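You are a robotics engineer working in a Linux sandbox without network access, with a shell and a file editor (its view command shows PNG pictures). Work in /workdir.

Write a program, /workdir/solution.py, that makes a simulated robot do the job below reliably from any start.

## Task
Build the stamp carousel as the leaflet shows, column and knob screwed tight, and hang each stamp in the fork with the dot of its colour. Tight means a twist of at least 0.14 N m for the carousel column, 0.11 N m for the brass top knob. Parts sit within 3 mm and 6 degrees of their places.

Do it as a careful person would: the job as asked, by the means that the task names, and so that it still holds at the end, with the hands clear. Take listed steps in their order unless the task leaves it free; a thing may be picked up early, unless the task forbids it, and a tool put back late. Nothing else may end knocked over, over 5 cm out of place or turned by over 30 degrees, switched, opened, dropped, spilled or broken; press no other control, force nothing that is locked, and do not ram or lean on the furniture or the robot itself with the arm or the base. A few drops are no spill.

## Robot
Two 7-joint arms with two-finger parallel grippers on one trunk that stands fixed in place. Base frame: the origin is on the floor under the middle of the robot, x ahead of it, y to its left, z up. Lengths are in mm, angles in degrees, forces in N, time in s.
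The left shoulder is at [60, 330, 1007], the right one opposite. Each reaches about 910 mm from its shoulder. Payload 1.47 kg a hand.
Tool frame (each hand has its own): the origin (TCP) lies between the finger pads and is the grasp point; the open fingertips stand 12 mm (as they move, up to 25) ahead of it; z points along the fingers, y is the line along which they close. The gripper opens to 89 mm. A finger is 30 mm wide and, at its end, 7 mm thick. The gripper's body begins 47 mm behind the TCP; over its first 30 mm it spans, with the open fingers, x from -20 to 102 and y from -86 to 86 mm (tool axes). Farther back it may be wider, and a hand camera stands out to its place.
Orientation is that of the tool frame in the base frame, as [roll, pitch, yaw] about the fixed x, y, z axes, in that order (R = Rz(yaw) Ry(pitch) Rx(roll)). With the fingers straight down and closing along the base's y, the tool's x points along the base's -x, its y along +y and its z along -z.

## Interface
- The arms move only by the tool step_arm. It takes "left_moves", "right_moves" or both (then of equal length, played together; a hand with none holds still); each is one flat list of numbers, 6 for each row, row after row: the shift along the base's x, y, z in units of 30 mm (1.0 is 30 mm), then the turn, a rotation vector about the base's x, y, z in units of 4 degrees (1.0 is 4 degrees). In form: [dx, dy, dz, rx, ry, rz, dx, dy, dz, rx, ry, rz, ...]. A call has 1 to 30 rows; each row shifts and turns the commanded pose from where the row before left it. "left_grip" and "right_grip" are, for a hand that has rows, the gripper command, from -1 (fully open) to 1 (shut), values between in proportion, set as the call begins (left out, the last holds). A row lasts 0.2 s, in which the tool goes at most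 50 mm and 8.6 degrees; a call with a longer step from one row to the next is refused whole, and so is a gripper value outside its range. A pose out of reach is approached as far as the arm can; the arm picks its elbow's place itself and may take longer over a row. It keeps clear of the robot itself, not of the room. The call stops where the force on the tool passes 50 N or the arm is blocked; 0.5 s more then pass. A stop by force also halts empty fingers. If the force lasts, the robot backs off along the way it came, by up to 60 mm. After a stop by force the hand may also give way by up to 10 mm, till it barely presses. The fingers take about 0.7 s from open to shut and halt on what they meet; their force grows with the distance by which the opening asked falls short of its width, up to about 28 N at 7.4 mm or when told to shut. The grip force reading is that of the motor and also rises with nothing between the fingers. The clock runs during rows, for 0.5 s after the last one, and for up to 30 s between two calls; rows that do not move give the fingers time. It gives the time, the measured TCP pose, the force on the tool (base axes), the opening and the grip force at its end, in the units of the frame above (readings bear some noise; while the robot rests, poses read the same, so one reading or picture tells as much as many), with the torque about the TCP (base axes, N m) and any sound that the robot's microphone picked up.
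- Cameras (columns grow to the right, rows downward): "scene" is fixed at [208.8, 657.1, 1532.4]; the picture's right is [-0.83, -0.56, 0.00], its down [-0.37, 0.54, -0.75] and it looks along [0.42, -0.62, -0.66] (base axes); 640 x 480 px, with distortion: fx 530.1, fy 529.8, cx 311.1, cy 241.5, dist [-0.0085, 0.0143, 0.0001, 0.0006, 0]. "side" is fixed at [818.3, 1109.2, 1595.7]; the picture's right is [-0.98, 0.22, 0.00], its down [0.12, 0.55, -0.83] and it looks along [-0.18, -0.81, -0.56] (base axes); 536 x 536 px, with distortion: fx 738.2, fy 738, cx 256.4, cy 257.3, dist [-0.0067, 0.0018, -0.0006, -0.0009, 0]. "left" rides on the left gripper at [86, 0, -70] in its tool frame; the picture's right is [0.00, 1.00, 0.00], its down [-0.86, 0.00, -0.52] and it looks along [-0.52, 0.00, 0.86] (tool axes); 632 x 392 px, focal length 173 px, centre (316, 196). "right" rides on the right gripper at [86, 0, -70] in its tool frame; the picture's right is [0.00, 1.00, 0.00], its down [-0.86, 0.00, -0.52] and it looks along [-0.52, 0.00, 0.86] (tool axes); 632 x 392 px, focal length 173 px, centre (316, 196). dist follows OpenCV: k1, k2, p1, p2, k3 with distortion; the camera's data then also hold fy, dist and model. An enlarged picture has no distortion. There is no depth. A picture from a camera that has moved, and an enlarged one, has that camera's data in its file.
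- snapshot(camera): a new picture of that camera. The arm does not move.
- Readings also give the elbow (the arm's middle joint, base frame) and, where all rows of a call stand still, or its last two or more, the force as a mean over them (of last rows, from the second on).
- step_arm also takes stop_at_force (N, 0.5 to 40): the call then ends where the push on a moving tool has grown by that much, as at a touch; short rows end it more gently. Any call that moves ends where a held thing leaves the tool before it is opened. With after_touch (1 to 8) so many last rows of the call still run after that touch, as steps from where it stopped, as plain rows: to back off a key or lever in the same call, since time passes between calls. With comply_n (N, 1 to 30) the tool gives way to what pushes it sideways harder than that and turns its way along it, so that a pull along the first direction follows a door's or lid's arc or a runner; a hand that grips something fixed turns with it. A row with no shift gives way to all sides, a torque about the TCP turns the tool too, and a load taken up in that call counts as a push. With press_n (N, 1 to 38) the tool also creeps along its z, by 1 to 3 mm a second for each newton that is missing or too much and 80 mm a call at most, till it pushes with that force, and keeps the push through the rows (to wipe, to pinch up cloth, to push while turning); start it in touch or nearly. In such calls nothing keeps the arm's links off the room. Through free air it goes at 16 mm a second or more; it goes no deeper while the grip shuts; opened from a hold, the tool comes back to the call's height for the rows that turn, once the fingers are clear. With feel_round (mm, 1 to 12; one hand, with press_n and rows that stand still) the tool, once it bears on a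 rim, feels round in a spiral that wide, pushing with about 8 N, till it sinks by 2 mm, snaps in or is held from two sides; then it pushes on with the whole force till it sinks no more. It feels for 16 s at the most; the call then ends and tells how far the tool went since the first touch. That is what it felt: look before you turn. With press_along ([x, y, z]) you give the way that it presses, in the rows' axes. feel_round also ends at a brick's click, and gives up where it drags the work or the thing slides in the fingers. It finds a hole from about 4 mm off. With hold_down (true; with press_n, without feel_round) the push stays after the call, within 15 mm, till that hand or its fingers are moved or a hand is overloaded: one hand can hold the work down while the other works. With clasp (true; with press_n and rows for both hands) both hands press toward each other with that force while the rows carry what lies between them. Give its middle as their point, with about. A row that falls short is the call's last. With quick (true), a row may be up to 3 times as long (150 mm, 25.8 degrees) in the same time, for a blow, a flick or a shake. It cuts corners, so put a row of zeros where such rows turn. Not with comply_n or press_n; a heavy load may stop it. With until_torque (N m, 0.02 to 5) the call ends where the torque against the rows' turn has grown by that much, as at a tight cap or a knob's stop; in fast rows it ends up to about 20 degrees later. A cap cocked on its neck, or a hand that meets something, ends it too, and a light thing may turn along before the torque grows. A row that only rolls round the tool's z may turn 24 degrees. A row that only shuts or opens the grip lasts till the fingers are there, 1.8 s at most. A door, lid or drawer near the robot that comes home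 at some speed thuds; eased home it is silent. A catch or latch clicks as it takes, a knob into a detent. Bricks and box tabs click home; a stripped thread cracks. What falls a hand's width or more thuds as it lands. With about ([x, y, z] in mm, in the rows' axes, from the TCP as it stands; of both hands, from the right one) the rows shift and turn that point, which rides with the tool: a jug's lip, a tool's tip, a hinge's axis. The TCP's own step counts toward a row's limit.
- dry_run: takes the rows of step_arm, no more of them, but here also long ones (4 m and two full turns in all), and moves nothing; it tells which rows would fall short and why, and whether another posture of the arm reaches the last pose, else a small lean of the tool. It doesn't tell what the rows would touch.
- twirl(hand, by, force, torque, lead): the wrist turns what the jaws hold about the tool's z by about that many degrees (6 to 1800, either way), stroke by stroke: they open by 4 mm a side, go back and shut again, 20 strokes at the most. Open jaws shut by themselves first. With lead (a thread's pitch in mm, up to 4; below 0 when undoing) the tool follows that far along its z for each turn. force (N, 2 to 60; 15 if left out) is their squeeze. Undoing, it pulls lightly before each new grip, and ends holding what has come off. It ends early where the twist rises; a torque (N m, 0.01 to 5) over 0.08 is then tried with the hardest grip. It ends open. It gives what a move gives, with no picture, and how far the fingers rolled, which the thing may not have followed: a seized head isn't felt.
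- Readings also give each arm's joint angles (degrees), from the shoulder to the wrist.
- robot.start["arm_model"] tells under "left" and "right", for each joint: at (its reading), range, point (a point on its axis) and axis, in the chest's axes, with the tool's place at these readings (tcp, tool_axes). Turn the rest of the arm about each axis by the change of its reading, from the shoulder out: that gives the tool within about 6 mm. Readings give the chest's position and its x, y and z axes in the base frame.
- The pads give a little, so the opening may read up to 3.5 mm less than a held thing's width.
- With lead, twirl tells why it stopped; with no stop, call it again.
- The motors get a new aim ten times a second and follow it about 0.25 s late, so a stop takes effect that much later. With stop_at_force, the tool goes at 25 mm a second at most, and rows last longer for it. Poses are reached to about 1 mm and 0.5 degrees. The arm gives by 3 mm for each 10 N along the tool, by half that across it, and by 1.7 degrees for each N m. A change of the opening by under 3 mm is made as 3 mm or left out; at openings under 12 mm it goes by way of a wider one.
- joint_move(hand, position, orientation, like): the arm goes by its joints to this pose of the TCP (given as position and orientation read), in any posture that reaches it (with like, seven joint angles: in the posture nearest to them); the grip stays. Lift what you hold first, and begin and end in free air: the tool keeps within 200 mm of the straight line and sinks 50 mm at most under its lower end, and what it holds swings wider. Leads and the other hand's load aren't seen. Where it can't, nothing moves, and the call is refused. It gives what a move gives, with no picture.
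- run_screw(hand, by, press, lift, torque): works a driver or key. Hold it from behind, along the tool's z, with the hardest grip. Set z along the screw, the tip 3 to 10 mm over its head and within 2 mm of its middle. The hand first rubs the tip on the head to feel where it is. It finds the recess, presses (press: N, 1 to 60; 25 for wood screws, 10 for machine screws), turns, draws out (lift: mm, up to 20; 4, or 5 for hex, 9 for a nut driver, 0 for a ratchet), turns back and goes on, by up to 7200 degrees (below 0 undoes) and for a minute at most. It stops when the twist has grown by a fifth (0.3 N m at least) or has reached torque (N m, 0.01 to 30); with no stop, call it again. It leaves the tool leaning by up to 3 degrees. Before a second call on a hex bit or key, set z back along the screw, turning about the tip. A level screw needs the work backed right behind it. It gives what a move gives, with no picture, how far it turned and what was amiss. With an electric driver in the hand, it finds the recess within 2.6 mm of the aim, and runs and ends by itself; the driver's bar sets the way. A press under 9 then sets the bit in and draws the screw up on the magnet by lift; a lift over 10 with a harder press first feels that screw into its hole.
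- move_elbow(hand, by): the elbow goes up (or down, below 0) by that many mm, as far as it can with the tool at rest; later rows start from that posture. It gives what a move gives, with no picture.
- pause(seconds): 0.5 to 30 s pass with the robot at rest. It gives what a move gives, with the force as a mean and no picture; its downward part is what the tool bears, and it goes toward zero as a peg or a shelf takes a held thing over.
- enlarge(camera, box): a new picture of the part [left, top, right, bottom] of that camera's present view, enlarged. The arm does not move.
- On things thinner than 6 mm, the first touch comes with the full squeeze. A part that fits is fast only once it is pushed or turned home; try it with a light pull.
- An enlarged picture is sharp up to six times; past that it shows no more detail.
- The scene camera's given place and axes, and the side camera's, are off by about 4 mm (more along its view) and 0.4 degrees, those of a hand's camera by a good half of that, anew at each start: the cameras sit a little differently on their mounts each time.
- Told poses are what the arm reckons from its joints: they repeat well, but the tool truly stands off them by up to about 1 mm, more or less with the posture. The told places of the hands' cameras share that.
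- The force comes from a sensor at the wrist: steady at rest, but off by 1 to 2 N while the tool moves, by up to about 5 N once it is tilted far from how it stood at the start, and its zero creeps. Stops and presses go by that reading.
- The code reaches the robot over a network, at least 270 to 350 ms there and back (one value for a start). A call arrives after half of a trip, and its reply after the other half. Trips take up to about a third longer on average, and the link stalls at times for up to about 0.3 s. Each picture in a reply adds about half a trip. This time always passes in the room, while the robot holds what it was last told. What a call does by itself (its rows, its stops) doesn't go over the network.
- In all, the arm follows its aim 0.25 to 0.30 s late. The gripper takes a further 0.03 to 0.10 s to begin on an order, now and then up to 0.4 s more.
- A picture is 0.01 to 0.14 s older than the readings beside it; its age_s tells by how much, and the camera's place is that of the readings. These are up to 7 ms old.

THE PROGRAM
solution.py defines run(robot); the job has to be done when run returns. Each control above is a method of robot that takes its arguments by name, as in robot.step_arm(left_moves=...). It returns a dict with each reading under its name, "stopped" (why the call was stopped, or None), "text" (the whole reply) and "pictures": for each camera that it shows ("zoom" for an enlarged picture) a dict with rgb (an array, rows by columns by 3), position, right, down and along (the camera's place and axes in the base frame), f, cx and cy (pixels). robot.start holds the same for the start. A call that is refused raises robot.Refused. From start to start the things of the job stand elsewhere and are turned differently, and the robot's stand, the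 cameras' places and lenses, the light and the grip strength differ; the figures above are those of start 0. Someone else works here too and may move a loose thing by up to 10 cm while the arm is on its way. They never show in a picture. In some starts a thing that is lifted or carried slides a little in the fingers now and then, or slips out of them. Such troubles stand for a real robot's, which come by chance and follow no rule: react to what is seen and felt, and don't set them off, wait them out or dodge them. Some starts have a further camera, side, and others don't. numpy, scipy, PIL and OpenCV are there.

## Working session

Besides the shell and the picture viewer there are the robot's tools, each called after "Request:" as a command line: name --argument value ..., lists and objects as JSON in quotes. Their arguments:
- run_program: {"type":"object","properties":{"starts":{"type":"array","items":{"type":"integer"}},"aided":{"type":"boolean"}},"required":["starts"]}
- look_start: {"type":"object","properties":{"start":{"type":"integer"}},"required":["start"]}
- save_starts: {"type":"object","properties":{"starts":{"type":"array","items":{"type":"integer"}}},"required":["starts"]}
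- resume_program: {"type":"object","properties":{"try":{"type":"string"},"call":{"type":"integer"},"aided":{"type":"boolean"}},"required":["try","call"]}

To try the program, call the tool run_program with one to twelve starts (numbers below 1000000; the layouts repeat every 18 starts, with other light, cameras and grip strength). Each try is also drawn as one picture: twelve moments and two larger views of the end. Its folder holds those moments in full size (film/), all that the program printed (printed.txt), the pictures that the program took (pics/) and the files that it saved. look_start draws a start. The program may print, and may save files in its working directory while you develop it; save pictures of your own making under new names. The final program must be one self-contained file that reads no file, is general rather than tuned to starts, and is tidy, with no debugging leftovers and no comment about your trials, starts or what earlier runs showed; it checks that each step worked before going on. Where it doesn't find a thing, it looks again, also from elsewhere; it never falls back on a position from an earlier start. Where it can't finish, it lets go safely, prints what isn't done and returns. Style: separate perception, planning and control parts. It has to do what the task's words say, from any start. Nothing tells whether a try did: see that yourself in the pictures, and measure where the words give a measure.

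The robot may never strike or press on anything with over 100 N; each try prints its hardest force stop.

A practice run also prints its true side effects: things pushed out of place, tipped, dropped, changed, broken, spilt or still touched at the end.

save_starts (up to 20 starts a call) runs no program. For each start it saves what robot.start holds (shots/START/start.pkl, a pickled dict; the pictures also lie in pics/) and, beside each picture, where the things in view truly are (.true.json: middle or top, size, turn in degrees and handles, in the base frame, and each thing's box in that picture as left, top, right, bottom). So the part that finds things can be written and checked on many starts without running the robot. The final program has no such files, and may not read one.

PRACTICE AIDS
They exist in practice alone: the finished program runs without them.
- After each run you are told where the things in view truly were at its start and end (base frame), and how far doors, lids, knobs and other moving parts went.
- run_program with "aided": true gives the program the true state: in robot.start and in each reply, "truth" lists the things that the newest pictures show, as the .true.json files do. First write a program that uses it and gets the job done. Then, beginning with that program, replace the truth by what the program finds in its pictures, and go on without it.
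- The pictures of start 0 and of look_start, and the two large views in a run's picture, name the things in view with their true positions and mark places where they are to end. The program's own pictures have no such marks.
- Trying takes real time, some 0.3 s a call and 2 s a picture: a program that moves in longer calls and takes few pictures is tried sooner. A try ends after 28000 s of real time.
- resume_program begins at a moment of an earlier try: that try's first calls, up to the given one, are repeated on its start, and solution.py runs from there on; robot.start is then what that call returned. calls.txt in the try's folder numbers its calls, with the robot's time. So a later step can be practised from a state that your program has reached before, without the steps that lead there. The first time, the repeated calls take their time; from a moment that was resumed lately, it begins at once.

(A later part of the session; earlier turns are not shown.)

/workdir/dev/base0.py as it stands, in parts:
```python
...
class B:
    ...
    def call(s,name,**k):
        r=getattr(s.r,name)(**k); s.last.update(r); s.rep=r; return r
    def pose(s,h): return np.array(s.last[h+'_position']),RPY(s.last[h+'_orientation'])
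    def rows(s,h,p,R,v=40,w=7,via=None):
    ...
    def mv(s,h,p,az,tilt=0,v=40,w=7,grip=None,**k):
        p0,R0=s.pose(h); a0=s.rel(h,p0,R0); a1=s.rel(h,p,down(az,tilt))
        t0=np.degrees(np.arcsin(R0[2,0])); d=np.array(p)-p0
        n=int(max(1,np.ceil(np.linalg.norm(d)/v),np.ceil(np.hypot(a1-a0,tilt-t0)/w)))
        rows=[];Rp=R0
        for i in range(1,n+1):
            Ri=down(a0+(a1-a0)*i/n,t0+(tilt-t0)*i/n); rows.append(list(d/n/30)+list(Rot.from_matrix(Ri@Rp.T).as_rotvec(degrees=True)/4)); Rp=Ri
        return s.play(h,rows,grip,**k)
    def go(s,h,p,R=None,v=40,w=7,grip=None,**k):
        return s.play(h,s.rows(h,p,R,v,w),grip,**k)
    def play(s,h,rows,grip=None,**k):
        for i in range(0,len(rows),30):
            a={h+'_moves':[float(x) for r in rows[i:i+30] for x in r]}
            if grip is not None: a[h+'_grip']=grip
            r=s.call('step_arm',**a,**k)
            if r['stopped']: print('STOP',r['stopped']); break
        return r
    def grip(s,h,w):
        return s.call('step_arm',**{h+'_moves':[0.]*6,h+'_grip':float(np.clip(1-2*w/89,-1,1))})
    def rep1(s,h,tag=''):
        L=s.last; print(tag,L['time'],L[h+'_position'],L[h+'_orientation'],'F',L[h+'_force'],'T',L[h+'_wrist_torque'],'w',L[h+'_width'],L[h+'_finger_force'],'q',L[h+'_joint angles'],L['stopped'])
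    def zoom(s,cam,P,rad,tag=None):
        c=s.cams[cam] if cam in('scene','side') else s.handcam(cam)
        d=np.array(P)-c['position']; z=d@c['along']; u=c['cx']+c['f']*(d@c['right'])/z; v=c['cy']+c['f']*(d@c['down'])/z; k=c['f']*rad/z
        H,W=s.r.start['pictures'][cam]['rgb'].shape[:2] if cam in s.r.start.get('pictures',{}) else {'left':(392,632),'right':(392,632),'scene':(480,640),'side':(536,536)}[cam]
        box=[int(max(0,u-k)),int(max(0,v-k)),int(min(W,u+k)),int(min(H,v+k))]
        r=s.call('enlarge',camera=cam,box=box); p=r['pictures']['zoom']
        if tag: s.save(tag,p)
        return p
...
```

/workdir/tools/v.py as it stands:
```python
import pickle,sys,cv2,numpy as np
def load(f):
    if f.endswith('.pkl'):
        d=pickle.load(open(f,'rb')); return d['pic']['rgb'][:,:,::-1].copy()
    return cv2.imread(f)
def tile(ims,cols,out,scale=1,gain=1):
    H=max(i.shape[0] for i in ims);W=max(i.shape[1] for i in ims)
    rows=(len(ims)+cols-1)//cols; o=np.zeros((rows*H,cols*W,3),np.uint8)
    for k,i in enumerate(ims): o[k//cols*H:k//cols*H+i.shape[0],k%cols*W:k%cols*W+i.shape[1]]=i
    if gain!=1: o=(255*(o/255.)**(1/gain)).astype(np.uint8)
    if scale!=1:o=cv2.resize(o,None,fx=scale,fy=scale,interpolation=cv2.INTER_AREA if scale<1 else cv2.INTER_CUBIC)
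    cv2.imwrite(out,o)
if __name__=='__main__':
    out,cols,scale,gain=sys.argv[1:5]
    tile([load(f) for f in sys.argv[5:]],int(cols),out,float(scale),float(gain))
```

View /workdir/view/a.png

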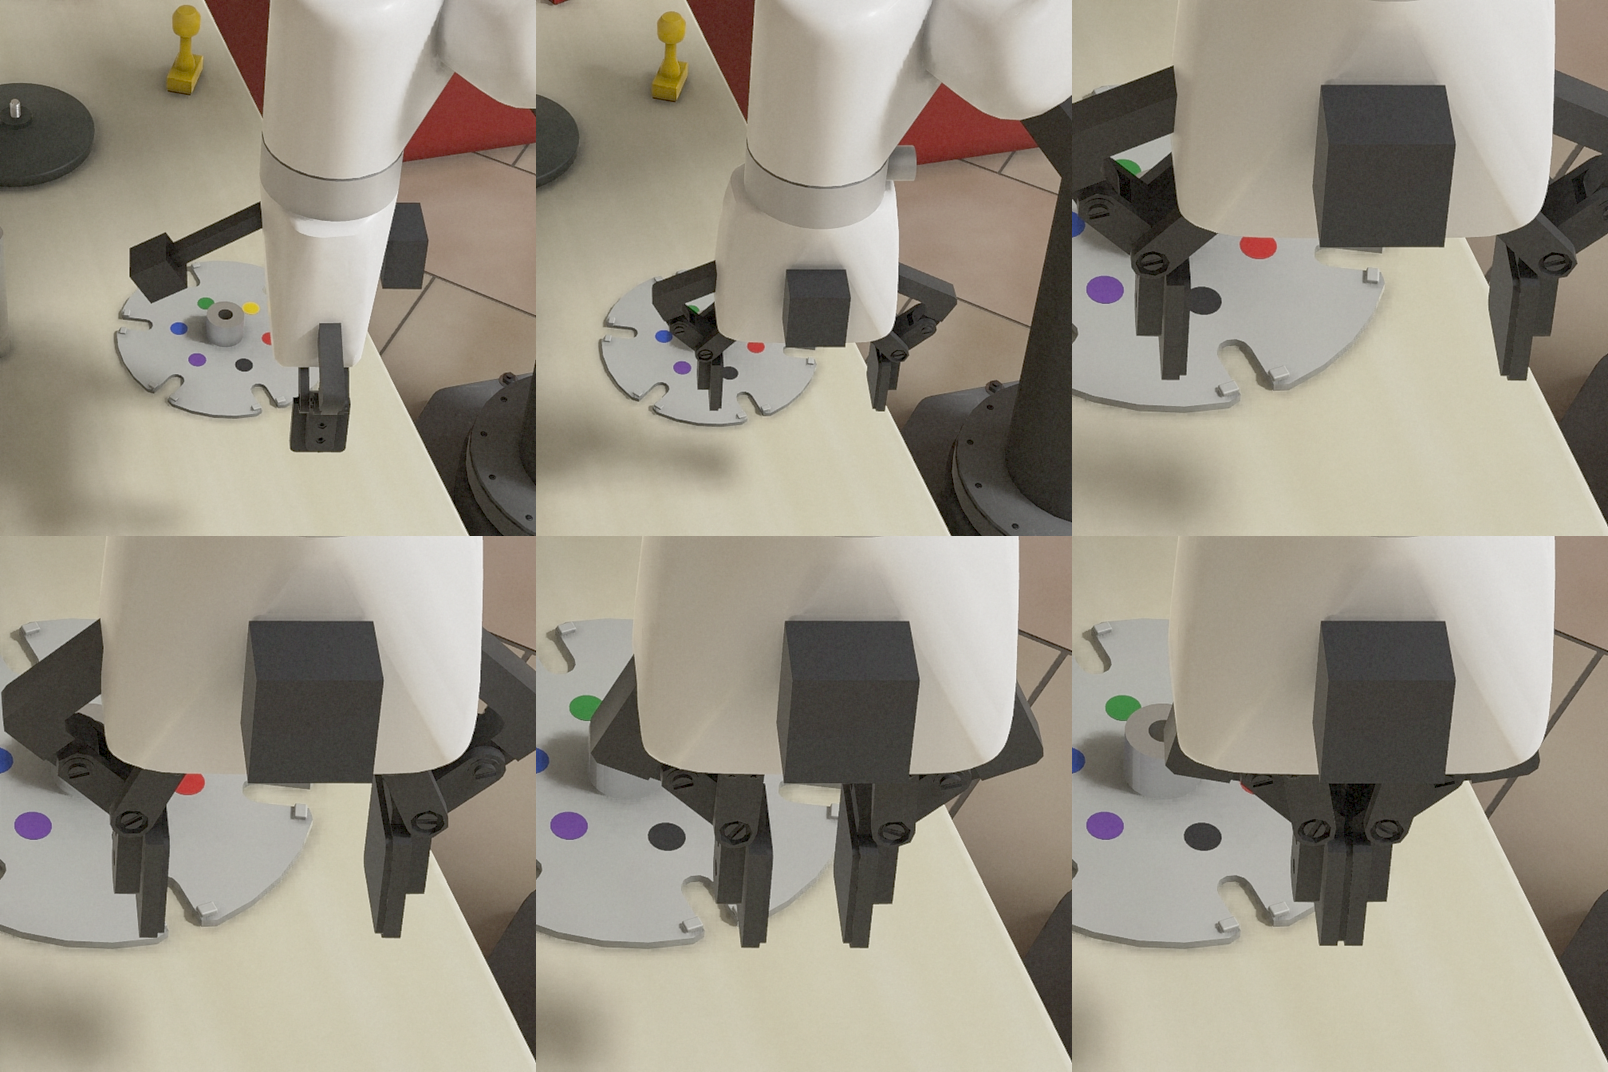

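View /workdir/view/b.png

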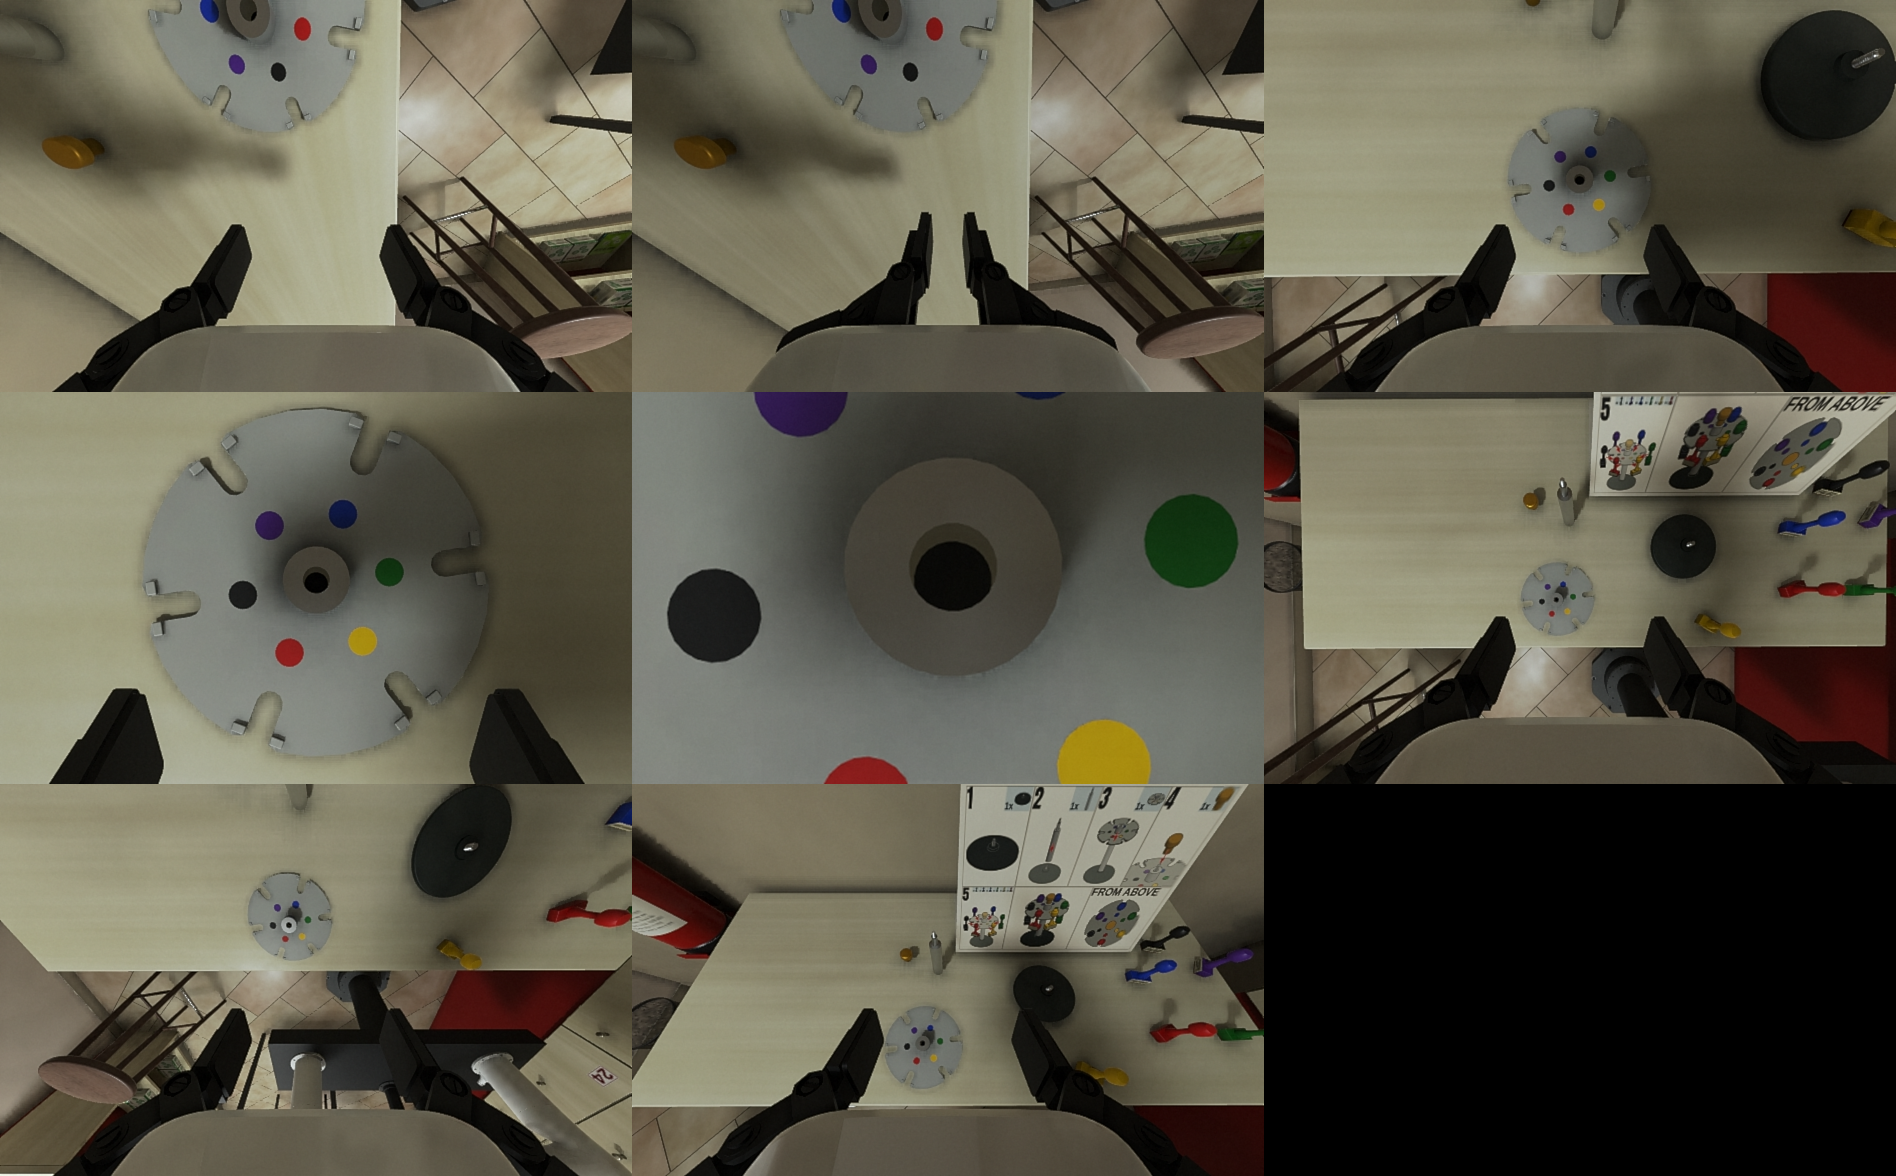

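```bash
cd /workdir; cat > dev/eng0.py <<'E'
import numpy as np, cv2, pickle, json
from scipy.spatial.transform import Rotation as Rot
class View:
    def __init__(s,p):
        s.rgb=p['rgb']; s.o=np.array(p['position'],float)
        R=np.array([p['right'],p['down'],p['along']],float); u,_,v=np.linalg.svd(R); s.R=u@v
        s.f,s.cx,s.cy=p['f'],p['cx'],p['cy']
    def project(s,P):
        c=(P-s.o)@s.R.T
        return c[...,:2]/c[...,2:]*s.f+[s.cx-OFF,s.cy-OFF]
OFF=0.5
def loadpng(f):
    p=json.load(open(f[:-4]+'.json')); p['rgb']=cv2.imread(f)[:,:,::-1].copy(); return p
A=np.linspace(0,2*np.pi,48,endpoint=False)
def lathe(prof): return np.concatenate([np.c_[r*np.cos(A),r*np.sin(A),np.full(len(A),z)] for r,z in prof])
def box(x0,x1,y0,y1,z0,z1): return np.array([[x,y,z] for x in(x0,x1) for y in(y0,y1) for z in(z0,z1)],float)
def inside(poly,pts,margin):
    e=np.roll(poly,-1,0)-poly; n=np.c_[e[:,1],-e[:,0]]; n/=np.linalg.norm(n,axis=1,keepdims=True)+1e-12
    return (pts@n.T-(poly*n).sum(1)).max(1)<margin
def outline(view,pieces,step=4,loose=()):
    uv=[view.project(p) for p in pieces]; idx=[cv2.convexHull(u.astype(np.float32),returnPoints=False).ravel() for u in uv]
    out=[];base=0
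    for k,(u,i) in enumerate(zip(uv,idx)):
        j=np.roll(i,-1); e=u[j]-u[i]; L=np.linalg.norm(e,axis=1); c=np.r_[0,np.cumsum(L)]
        s=np.arange(step/2,c[-1],step); m=np.searchsorted(c,s)-1; t=(s-c[m])/L[m]
        p=u[i[m]]+e[m]*t[:,None]; n=np.c_[e[m,1],-e[m,0]]/L[m,None]
        H,W=view.rgb.shape[:2]
        ok=(p[:,0]>3)&(p[:,0]<W-4)&(p[:,1]>3)&(p[:,1]<H-4)
        if k not in loose:
          for q in range(len(pieces)):
            if q!=k and q not in loose: ok&=~inside(uv[q][idx[q]],p,1.0)
        out.append(np.c_[i[m]+base,j[m]+base,t,p,n][ok]); base+=len(u)
    return np.concatenate(out)
def edges(img,p,n,rng,polar):
    s=np.arange(-rng-2,rng+2.01,0.5); t=np.c_[-n[:,1],n[:,0]]
    prof=0
    for a in(-1.5,0,1.5):
        q=(p[:,None]+s[None,:,None]*n[:,None]+a*t[:,None]).astype(np.float32)
        prof=prof+cv2.remap(img,q[...,0],q[...,1],cv2.INTER_LINEAR,borderMode=cv2.BORDER_REPLICATE).reshape(len(p),len(s),-1)/3
    g=prof[:,:-4]-prof[:,4:]; g=g[...,0] if polar else np.linalg.norm(g,axis=2); s=s[2:-2]
    k=np.clip(np.argmax(g[:,1:-1]*np.exp(-.5*(s[1:-1]/rng)**2),1)+1,1,len(s)-2); r=np.arange(len(p))
    a,b,c=g[r,k-1],g[r,k],g[r,k+1]
    return s[k]+0.5*np.clip(0.5*(a-c)/np.minimum(a-2*b+c,-1e-6),-1,1),np.maximum(b,0)
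def fit(model,x0,views,imgs,prior,rngs=(20,12,8,5,3,3,2,2),polar=False,loose=()):
    """model(x,k)-> (view,pieces)"""
    x=np.array(x0,float); x0=x.copy()
    for rng in rngs:
        Js=[];rs=[];ws=[]
        for k in range(len(views)):
            v,pc=model(x,k); o=outline(v,pc,loose=loose); i,j,t=o[:,0].astype(int),o[:,1].astype(int),o[:,2:3]
            d,st=edges(imgs[k],o[:,3:5],o[:,5:7],rng,polar)
            def pr(xx):
                v,pc=model(xx,k); u=v.project(np.concatenate(pc)); return ((u[i]*(1-t)+u[j]*t)*o[:,5:7]).sum(1)
            p0=pr(x); J=np.array([(pr(x+1e-3*e)-p0)/1e-3 for e in np.eye(len(x))]).T
            Js.append(J);rs.append(d);ws.append(np.minimum(st/np.median(st),1.5))
        J,r,w=np.concatenate(Js),np.concatenate(rs),np.concatenate(ws); dx=np.zeros(len(x))
        for _ in range(6):
            e=r-J@dx; ww=w/(1+(e/max(rng/3,.7))**2)
            Hh=J.T@(J*ww[:,None])+np.diag(1/np.array(prior)**2)
            dx=np.linalg.solve(Hh,J.T@(ww*r)-(x-x0)/np.array(prior)**2)
        x+=dx
    return x,np.median(abs(r-J@dx)),np.sqrt(np.diag(np.linalg.inv(Hh)))
def draw(v,pc,loose=(),gain=1.5):
    im=(255*(v.rgb[:,:,::-1]/255.)**(1/gain)).astype(np.uint8).copy()
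    for p in outline(v,pc,6,loose)[:,3:5]: cv2.circle(im,(int(p[0]*16),int(p[1]*16)),12,(0,255,0),-1,cv2.LINE_AA,4)
    return im
def rz(a): return Rot.from_euler('z',a,degrees=True).as_matrix()
E
cat > dev/m1.py <<'E'
import sys; sys.path[:0]=['dev','tools']
from eng0 import *; from v import tile
import copy
np.set_printoptions(precision=2,suppress=True,linewidth=200)
D='runs/002_start0/pics/%03d_zoom.png'
def go(name,files,shape,d0,poses,loose=(),chroma=False):
    vs=[View(loadpng(D%f)) for f in files]
    def feat(v):
        a=cv2.GaussianBlur(v.rgb.astype(np.float32),(0,0),1); l=np.log(a+12)
        return l-0.7*l.mean(2,keepdims=True) if chroma else l
    imgs=[feat(v) for v in vs]; nd=len(d0)
    def model(x,k):
        v=copy.copy(vs[k]); v.cx+=x[nd+2*k]; v.cy+=x[nd+2*k+1]
        P,yaw=poses[k]
        return v,[p@rz(yaw).T+P for p in shape(x[:nd])]
    x=np.r_[d0,np.zeros(2*len(vs))]
    for k,v in enumerate(vs):
        o=outline(v,model(x,k)[1]); gx=cv2.Sobel(imgs[k],-1,1,0,ksize=5);gy=cv2.Sobel(imgs[k],-1,0,1,ksize=5); best=(0,)
        for dx in range(-90,91,3):
            for dy in range(-90,91,3):
                u=np.clip(o[:,3]+dx,0,v.rgb.shape[1]-1).astype(int);w=np.clip(o[:,4]+dy,0,v.rgb.shape[0]-1).astype(int)
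                s=np.sqrt(np.linalg.norm(gx[w,u]*o[:,5:6]+gy[w,u]*o[:,6:7],axis=1)).sum()
                if s>best[0]: best=(s,dx,dy)
        x[nd+2*k:nd+2*k+2]=best[1:]
    x,e,sd=fit(model,x,vs,imgs,[1]*nd+[100]*(2*len(vs)),rngs=(10,8,6,5,4,3,3,2,2),loose=loose)
    print(name,x[:nd],e,sd[:nd]); return [draw(*model(x,k),loose=loose) for k in range(len(vs))]
o=[]
def stamp(d):
    rt,rh,z1,z2,rb,zb,rn,zn,rf,zf,zk,lx,ly=d
    return [lathe([(rt,74),(rh,z1),(rh,z2),(rb,zb)]),lathe([(rn,zn),(rn,55)]),lathe([(rn,zn),(rf,zf),(rf,zk)]),box(-lx,lx,-ly,ly,2,zk),lathe([(rt,74)])]
o+=go('stamp',[13,14,19,20],stamp,[8,12,68,58,9,52,4.8,32,8.5,20,15,20,12],[([521,45,800],61),([589,-125,800],-68)]*2,loose=(4,),chroma=True)
def col(d):
    r,z1,r2,z2,r3,z3,r4=d
    return [lathe([(r,0),(r,z1)]),lathe([(r2,z1),(r2,z2)]),lathe([(r3,z2),(r3,z3),(r4,139)]),lathe([(r,z1)]),lathe([(r2,z2)])]
o+=go('col',[10,17],col,[11,108,5,128,3,137.5,2],[([729,321,800],0)]*2,loose=(3,4))
def knob(d):
    r1,z1,r2,z2,r3,z3=d
    return [lathe([(r1,0),(r1,z1)]),lathe([(r2-1,z1),(r2,z1+1),(r2,z2),(r3,z3)])]
o+=go('knob',[11,18],knob,[8,15,14,25,12,27],[([761,393,800],0)]*2)
def foot(d):
    R,z1,rb,zb,rs,zs,rt=d
    return [lathe([(R,0),(R,z1),(R-3,z1+2)]),lathe([(rb,z1+2),(rb,zb)]),lathe([(rs,zb),(rs,zs),(rt,38)])]
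o+=go('foot',[9,16],foot,[64,11,14,24,4,36.5,3],[([675,92,800],0)]*2,loose=(1,2))
tile(o,4,'view/a.png',0.8)
E
python3 dev/m1.py
```

```text
stamp [ 7.83 11.8  67.83 57.96 10.76 53.98  4.72 31.99  8.33 19.95 16.62 19.85 10.47] 0.3630658752968784 [0.02 0.02 0.11 0.22 0.06 0.08 0.02 0.25 0.31 0.96 0.04 0.03 0.02]
col [ 10.98 105.77   4.97 127.77   2.95 137.5    2.59] 0.4264232793707389 [0.01 0.13 0.03 0.13 0.07 0.78 0.12]
knob [ 8.01 14.77 13.93 24.31 13.4  25.55] 0.31367154465878755 [0.03 0.07 0.01 0.09 0.06 0.09]
foot [63.49  9.71 12.78 23.92  4.09 35.6   2.6 ] 0.5691189126773347 [0.04 0.1  0.11 0.12 0.05 0.29 0.14]
```

View /workdir/view/a.png

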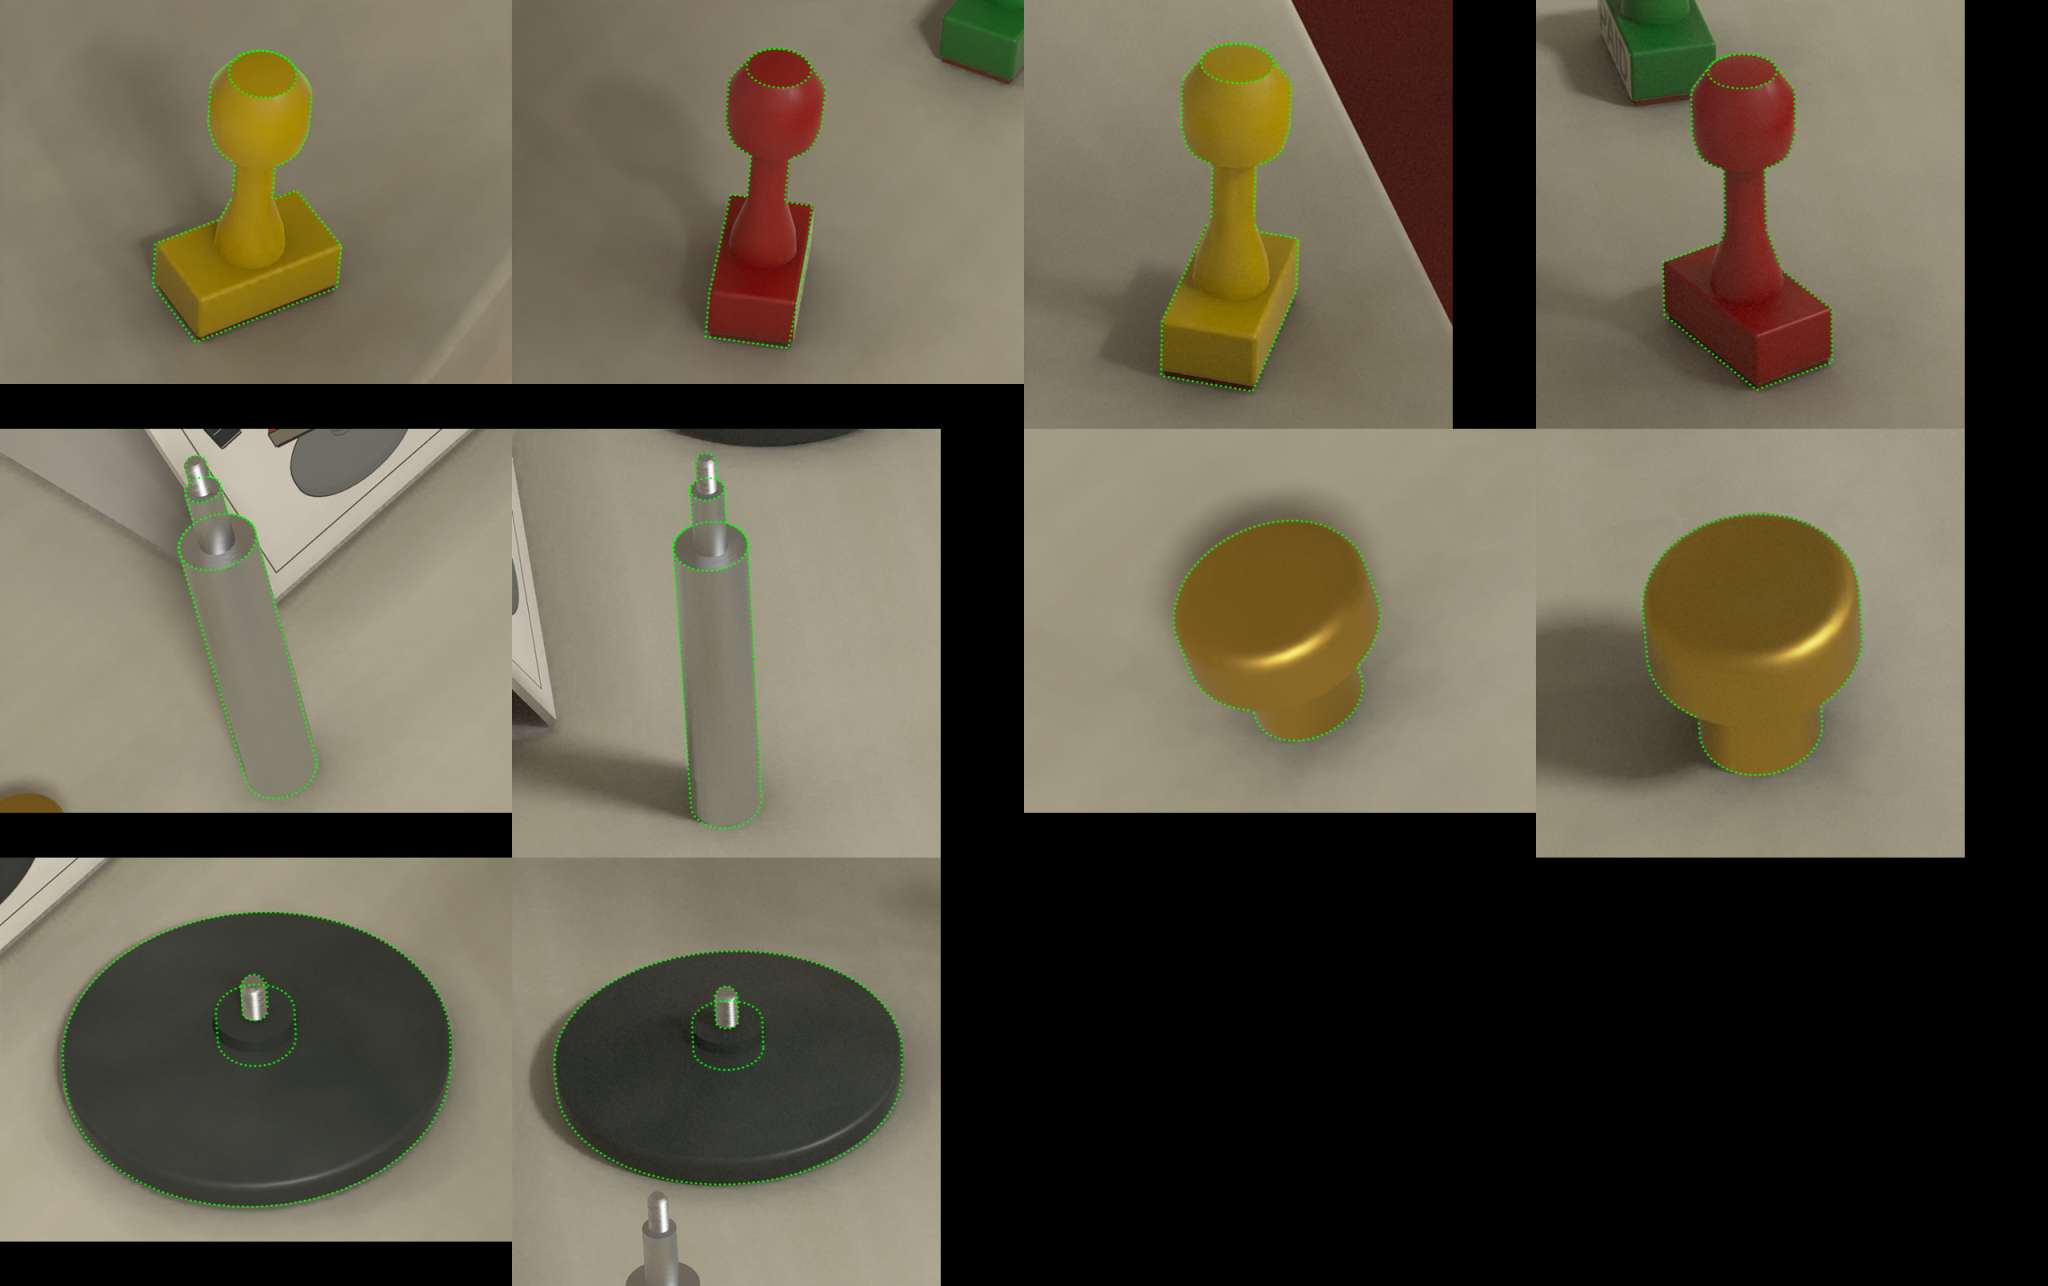

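```bash
cd /workdir; python3 - <<'E'
s=open('dev/base0.py').read()
s=s.replace("        return s.play(h,rows,grip,**k)\n    def go","        return s.play(h,rows+[[0]*6]*2,grip,**k)\n    def go")
s=s.replace("print('STOP',r['stopped'])","print('STOP',r['stopped'][:90])")
s=s.replace("'q',L[h+'_joint angles'],L['stopped'])","'j7',L[h+'_joint angles'][6])")
s+='''    def extra(s):
        print('   ',{k:v for k,v in s.rep.items() if not (k.startswith(('left_','right_','chest')) or 'allow a turn' in k or k in('text','pictures','truth','time'))})
    def truth(s,n,fresh=True):
        if fresh: s.call('snapshot',camera='side')
        for t in s.last['truth']:
            if n in t['name']: return t
'''
open('dev/base0.py','w').write(s)
E
cat > dev/e2.py <<'E'
def run(robot):
    b=B(robot); b.cams=robot.start['pictures']; h='left'
    C=np.array(b.truth('column',False)['centre']); F=np.array(b.truth('foot',False)['centre'])
    b.mv('right',[400,-400,1120],0)
    b.mv(h,[560,287,1050],0); b.grip(h,50)
    b.mv(h,[C[0],C[1],985],0); b.mv(h,[C[0],C[1],985],0); b.rep1(h)
    b.zoom(h,[C[0],C[1],880],60,'c0')
    b.mv(h,[C[0],C[1],905],0,v=15); b.rep1(h)
    b.zoom(h,[C[0],C[1],870],60,'c1')
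    b.grip(h,0); b.rep1(h,'grip'); b.extra()
    b.mv(h,[C[0],C[1],965],0,v=15); b.rep1(h,'lift')
    b.mv(h,[F[0],F[1],965],0,v=25); b.mv(h,[F[0],F[1],950],0,v=25); b.rep1(h,'over')
    b.zoom(h,[F[0],F[1],860],70,'c2')
    b.zoom('scene',[F[0],F[1],880],90,'c3')
    b.go(h,[F[0],F[1],925],v=1,stop_at_force=4); b.rep1(h,'touch'); b.extra()
    b.call('step_arm',left_moves=[0]*6*3,press_n=6); b.rep1(h,'press'); b.extra()
    b.zoom('scene',[F[0],F[1],850],50,'c4')
    for i in range(6):
        b.call('twirl',hand=h,by=720,force=25,torque=0.2,lead=1.25); b.rep1(h,'tw'); b.extra()
        print(b.truth('column'),b.truth('foot',False))
        if b.rep.get('stopped'): pass
    b.zoom('scene',[F[0],F[1],880],90,'c5')
E
cat dev/base0.py dev/e2.py > solution.py
```

```text
(no output)
```

Request:
run_program --starts '[1]' --aided true

```text
start 1: the program ran to its end; ended at 185 s after 30 calls; force stops 0; side effects: none; picture: runs/005_start1/film.png
truly, at the start (base frame, mm): iron carousel foot middle [564.0, 144.0, 819.0], turned 4.0 degrees; carousel wheel middle [544.0, 399.0, 811.0], turned 3.0 degrees; red office stamp middle [717.0, -266.0, 837.0], turned -61.0 degrees; yellow office stamp middle [586.0, -14.0, 837.0], turned -32.0 degrees; green office stamp middle [654.0, -170.0, 837.0], turned 91.0 degrees; blue office stamp middle [509.0, -265.0, 837.0], turned -53.0 degrees; purple office stamp middle [565.0, -79.0, 837.0], turned -97.0 degrees; black office stamp middle [475.0, -63.0, 837.0], turned -99.0 degrees; carousel column middle [700.0, 287.0, 869.0], turned -37.0 degrees; brass top knob middle [465.0, 159.0, 813.0], turned -12.0 degrees
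truly, at the end (base frame, mm): iron carousel foot middle [564.0, 144.0, 819.0], turned 4.0 degrees; carousel wheel middle [544.0, 399.0, 811.0], turned 3.0 degrees; red office stamp middle [717.0, -266.0, 837.0], turned -61.0 degrees; yellow office stamp middle [586.0, -14.0, 837.0], turned -32.0 degrees; green office stamp middle [654.0, -170.0, 837.0], turned 91.0 degrees; blue office stamp middle [509.0, -265.0, 837.0], turned -53.0 degrees; purple office stamp middle [565.0, -79.0, 837.0], turned -97.0 degrees; black office stamp middle [475.0, -63.0, 837.0], turned -99.0 degrees; carousel column middle [564.0, 144.0, 894.0], turned -38.0 degrees; brass top knob middle [465.0, 159.0, 813.0], turned -12.0 degrees; stamp carousel leaflet middle [824.0, 31.0, 933.0], turned -87.0 degrees; top tissue drawer middle [598.0, -25.0, 666.0], slid to 0.0 (shut 0.0, open 336.0)
truly, parts that move: top card drawer slides from 0 (shut) to 336 (open) mm: 0 at the start, 0 to 0 on the way, 0 at the end; top tissue drawer slides from 0 (shut) to 336 (open) mm: 0 at the start, 0 to 0 on the way, 0 at the end
3.5, 930.0] [179.5, -0.6, 179.6] F [-0.1, 0.3, 0.3] T [-0.06, -0.01, 0.01] w 33.1 0.0 j7 -154.6
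    {'stopped': None, 'fingers rolled': 720.0, 'strokes': 5}
{'name': 'carousel column', 'centre': [564.0, 144.0, 894.0], 'size': [22.0, 22.0, 139.0], 'yaw': -26.0, 'tilt': 0, 'foot_top_z': [824.0, 963.0]} {'name': 'iron carousel foot', 'centre': [564.0, 144.0, 819.0], 'size': [128.0, 128.0, 38.0], 'yaw': 4.0, 'tilt': 0, 'foot_top_z': [800.0, 838.0]}
tw 147.9 [564.9, 143.8, 930.4] [-179.8, 0.9, -9.0] F [-0.4, 0.2, 0.1] T [-0.04, -0.06, 0.01] w 33.1 0.0 j7 12.4
    {'stopped': 'the twist at the wrist rose to the torque asked for', 'fingers rolled': 1.0, 'strokes': 2}
{'name': 'carousel column', 'centre': [564.0, 144.0, 894.0], 'size': [22.0, 22.0, 139.0], 'yaw': -35.0, 'tilt': 0, 'foot_top_z': [824.0, 963.0]} {'name': 'iron carousel foot', 'centre': [564.0, 144.0, 819.0], 'size': [128.0, 128.0, 38.0], 'yaw': 4.0, 'tilt': 0, 'foot_top_z': [800.0, 838.0]}
tw 160.2 [565.2, 143.8, 930.5] [-179.9, 0.9, -12.6] F [-0.1, 0.2, 0.3] T [-0.03, -0.02, -0.01] w 33.1 0.0 j7 8.9
    {'stopped': 'the twist at the wrist rose to the torque asked for', 'fingers rolled': 1.0, 'strokes': 2}
{'name': 'carousel column', 'centre': [564.0, 144.0, 894.0], 'size': [22.0, 22.0, 139.0], 'yaw': -38.0, 'tilt': 0, 'foot_top_z': [824.0, 963.0]} {'name': 'iron carousel foot', 'centre': [564.0, 144.0, 819.0], 'size': [128.0, 128.0, 38.0], 'yaw': 4.0, 'tilt': 0, 'foot_top_z': [800.0, 838.0]}
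tw 172.3 [565.3, 143.6, 930.6] [-179.9, 0.9, -15.1] F [-0.1, 0.3, 0.1] T [-0.04, -0.02, -0.01] w 33.1 0.0 j7 6.5
    {'stopped': 'the twist at the wrist rose to the torque asked for', 'fingers rolled': 1.0, 'strokes': 2}
{'name': 'carousel column', 'centre': [564.0, 144.0, 894.0], 'size': [22.0, 22.0, 139.0], 'yaw': -38.0, 'tilt': 0, 'foot_top_z': [824.0, 963.0]} {'name': 'iron carousel foot', 'centre': [564.0, 144.0, 819.0], 'size': [128.0, 128.0, 38.0], 'yaw': 4.0, 'tilt': 0, 'foot_top_z': [800.0, 838.0]}
tw 184.1 [565.2, 143.7, 930.6] [-179.9, 0.9, -15.8] F [-0.1, 0.5, 0.1] T [-0.08, -0.02, -0.01] w 33.1 0.0 j7 5.8
    {'stopped': 'the twist at the wrist rose to the torque asked for', 'fingers rolled': 1.0, 'strokes': 2}
{'name': 'carousel column', 'centre': [564.0, 144.0, 894.0], 'size': [22.0, 22.0, 139.0], 'yaw': -38.0, 'tilt': 0, 'foot_top_z': [824.0, 963.0]} {'name': 'iron carousel foot', 'centre': [564.0, 144.0, 819.0], 'size': [128.0, 128.0, 38.0], 'yaw': 4.0, 'tilt': 0, 'foot_top_z': [800.0, 838.0]}
```

```bash
cd /workdir; head -c 3500 runs/005_start1/printed.txt; R=runs/005_start1; python3 tools/v.py view/a.png 3 0.75 1.3 $R/c?.pkl
```

```text
 17.8 [700.0, 287.2, 985.3] [179.8, 0.2, -0.4] F [0.0, 0.3, 0.3] T [-0.05, 0.0, 0.0] w 49.9 0.0 j7 -3.1
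 20.8 [699.6, 287.3, 904.8] [-179.7, -0.1, 0.1] F [0.1, 0.2, 0.2] T [-0.03, 0.02, 0.0] w 49.9 0.0 j7 -3.3
grip 22.7 [699.7, 287.4, 905.0] [-179.7, -0.1, 0.1] F [0.2, 0.3, 0.2] T [-0.03, 0.02, 0.0] w 22.1 24.4 j7 -3.3
    {'stopped': None}
lift 25.0 [699.9, 287.3, 965.0] [179.8, 0.2, 0.1] F [0.2, 0.3, -0.9] T [-0.03, 0.03, -0.01] w 22.1 25.1 j7 -2.6
over 29.3 [563.6, 144.2, 950.1] [-179.9, -0.1, -0.3] F [0.1, 0.3, -0.9] T [-0.04, 0.02, 0.0] w 22.1 24.9 j7 16.8
STOP stopped in row 17 (left hand): the force on the tool changed by as much as was asked; the 
touch 34.5 [564.2, 144.1, 934.5] [-179.9, -0.1, -0.3] F [0.4, -0.2, -2.2] T [-0.04, -0.01, -0.01] w 22.1 24.4 j7 16.6
    {'stopped': "stopped in row 17 (left hand): the force on the tool changed by as much as was asked; the commanded pose now lies on the row's line, as far along as the tool got", 'stopped in row 17 (left hand)': "the force on the tool changed by as much as was asked; the commanded pose now lies on the row's line, as far along as the tool got"}
press 36.0 [564.3, 144.0, 934.4] [-179.9, -0.1, -0.3] F [-3.6, 1.3, 5.8] T [0.04, 0.11, -0.01] w 22.1 24.5 j7 16.6
    {'stopped': None}
tw 77.7 [564.7, 143.9, 932.4] [-179.9, -0.4, 179.9] F [-0.1, 0.2, 0.2] T [-0.01, 0.0, -0.01] w 34.0 0.0 j7 -156.5
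    {'stopped': None, 'fingers rolled': 720.0, 'strokes': 5}
{'name': 'carousel column', 'centre': [564.0, 144.0, 896.0], 'size': [22.0, 22.0, 139.0], 'yaw': -37.0, 'tilt': 0, 'foot_top_z': [827.0, 966.0]} {'name': 'iron carousel foot', 'centre': [564.0, 144.0, 819.0], 'size': [128.0, 128.0, 38.0], 'yaw': 4.0, 'tilt': 0, 'foot_top_z': [800.0, 838.0]}
tw 127.3 [564.7, 143.5, 930.0] [179.5, -0.6, 179.6] F [-0.1, 0.3, 0.3] T [-0.06, -0.01, 0.01] w 33.1 0.0 j7 -154.6
    {'stopped': None, 'fingers rolled': 720.0, 'strokes': 5}
{'name': 'carousel column', 'centre': [564.0, 144.0, 894.0], 'size': [22.0, 22.0, 139.0], 'yaw': -26.0, 'tilt': 0, 'foot_top_z': [824.0, 963.0]} {'name': 'iron carousel foot', 'centre': [564.0, 144.0, 819.0], 'size': [128.0, 128.0, 38.0], 'yaw': 4.0, 'tilt': 0, 'foot_top_z': [800.0, 838.0]}
tw 147.9 [564.9, 143.8, 930.4] [-179.8, 0.9, -9.0] F [-0.4, 0.2, 0.1] T [-0.04, -0.06, 0.01] w 33.1 0.0 j7 12.4
    {'stopped': 'the twist at the wrist rose to the torque asked for', 'fingers rolled': 1.0, 'strokes': 2}
{'name': 'carousel column', 'centre': [564.0, 144.0, 894.0], 'size': [22.0, 22.0, 139.0], 'yaw': -35.0, 'tilt': 0, 'foot_top_z': [824.0, 963.0]} {'name': 'iron carousel foot', 'centre': [564.0, 144.0, 819.0], 'size': [128.0, 128.0, 38.0], 'yaw': 4.0, 'tilt': 0, 'foot_top_z': [800.0, 838.0]}
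tw 160.2 [565.2, 143.8, 930.5] [-179.9, 0.9, -12.6] F [-0.1, 0.2, 0.3] T [-0.03, -0.02, -0.01] w 33.1 0.0 j7 8.9
    {'stopped': 'the twist at the wrist rose to the torque asked for', 'fingers rolled': 1.0, 'strokes': 2}
{'name': 'carousel column', 'centre': [564.0, 144.0, 894.0], 'size': [22.0, 22.0, 139.0], 'yaw': -38.0, 'tilt': 0, 'foot_top_z': [824.0, 963.0]} {'name': 'iron carousel foot', 'centre': [564.0, 144.0, 819.0], 'size': [128.0, 128.0, 38.0], 'yaw': 4.0, 'tilt': 0, 'foot_top_z': [800.0, 838.0]}
tw 172.3 [565.3, 143.6, 930.6] [-179.9, 0.9, -15.1] F [-0.1, 0.3, 0.1] T [-0.04, -0.02, -0.01] w 33.1 0.0 j7 6.5
    {'stopped': 'the twist at the wrist rose to the torque asked for', 'fingers rolled': 1.0, 'strokes': 2}
{'name': 'carousel column', 'centre': [564.0, 144.0,
```

View /workdir/view/a.png

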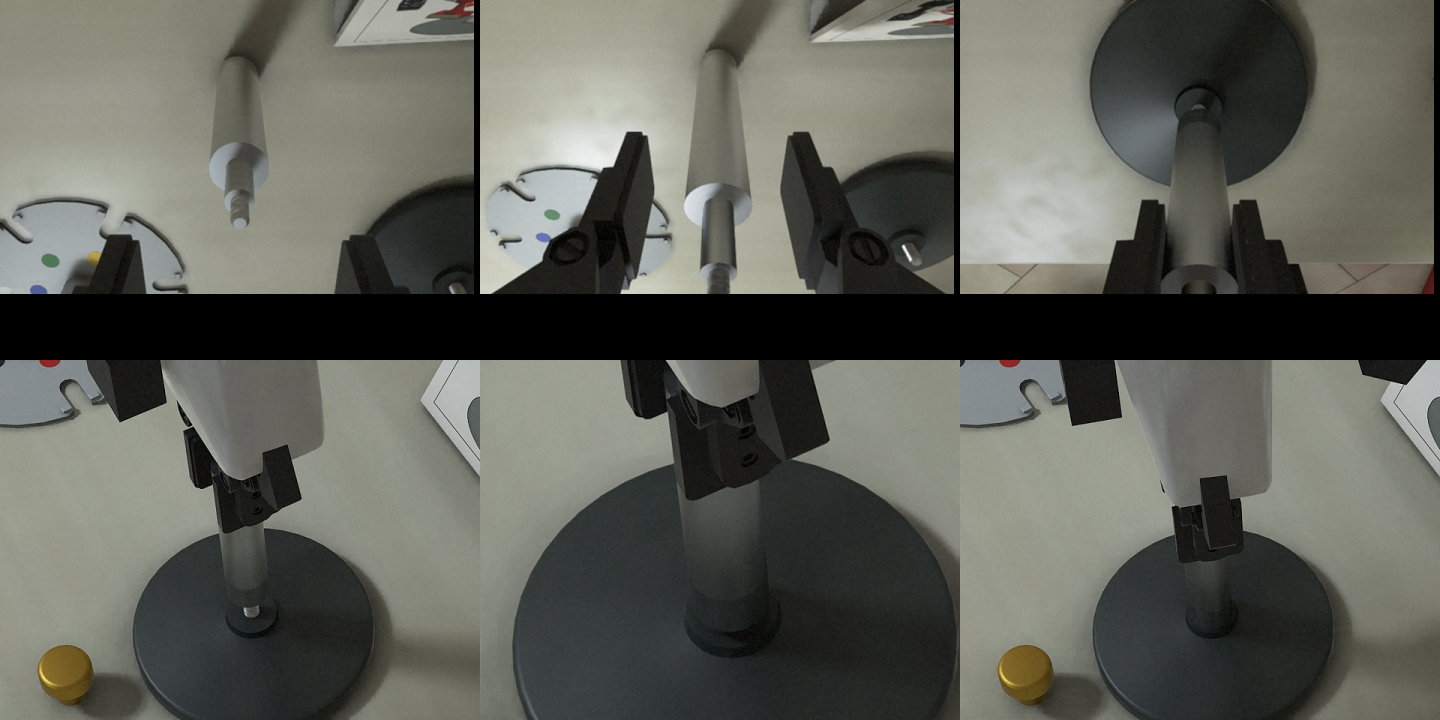

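```bash
cd /workdir; cat > dev/e3.py <<'E'
def run(robot):
    b=B(robot); h='left'
    b.grip(h,0); b.rep1(h,'grip')
    for i in range(22):
        r=b.call('step_arm',left_moves=[0,0,0,0,0,-0.5]+[0]*18); 
        c=b.truth('column')['yaw'] if i%3==2 else None; f=b.truth('foot',False)
        print(i,r['left_orientation'][2],r['left_wrist_torque'],r['left_force'],c,f['yaw'] if c else '',[k for k in r if 'sound' in k or 'heard' in k])
    b.extra()
E
cat dev/base0.py dev/e3.py > solution.py
```

```text
(no output)
```

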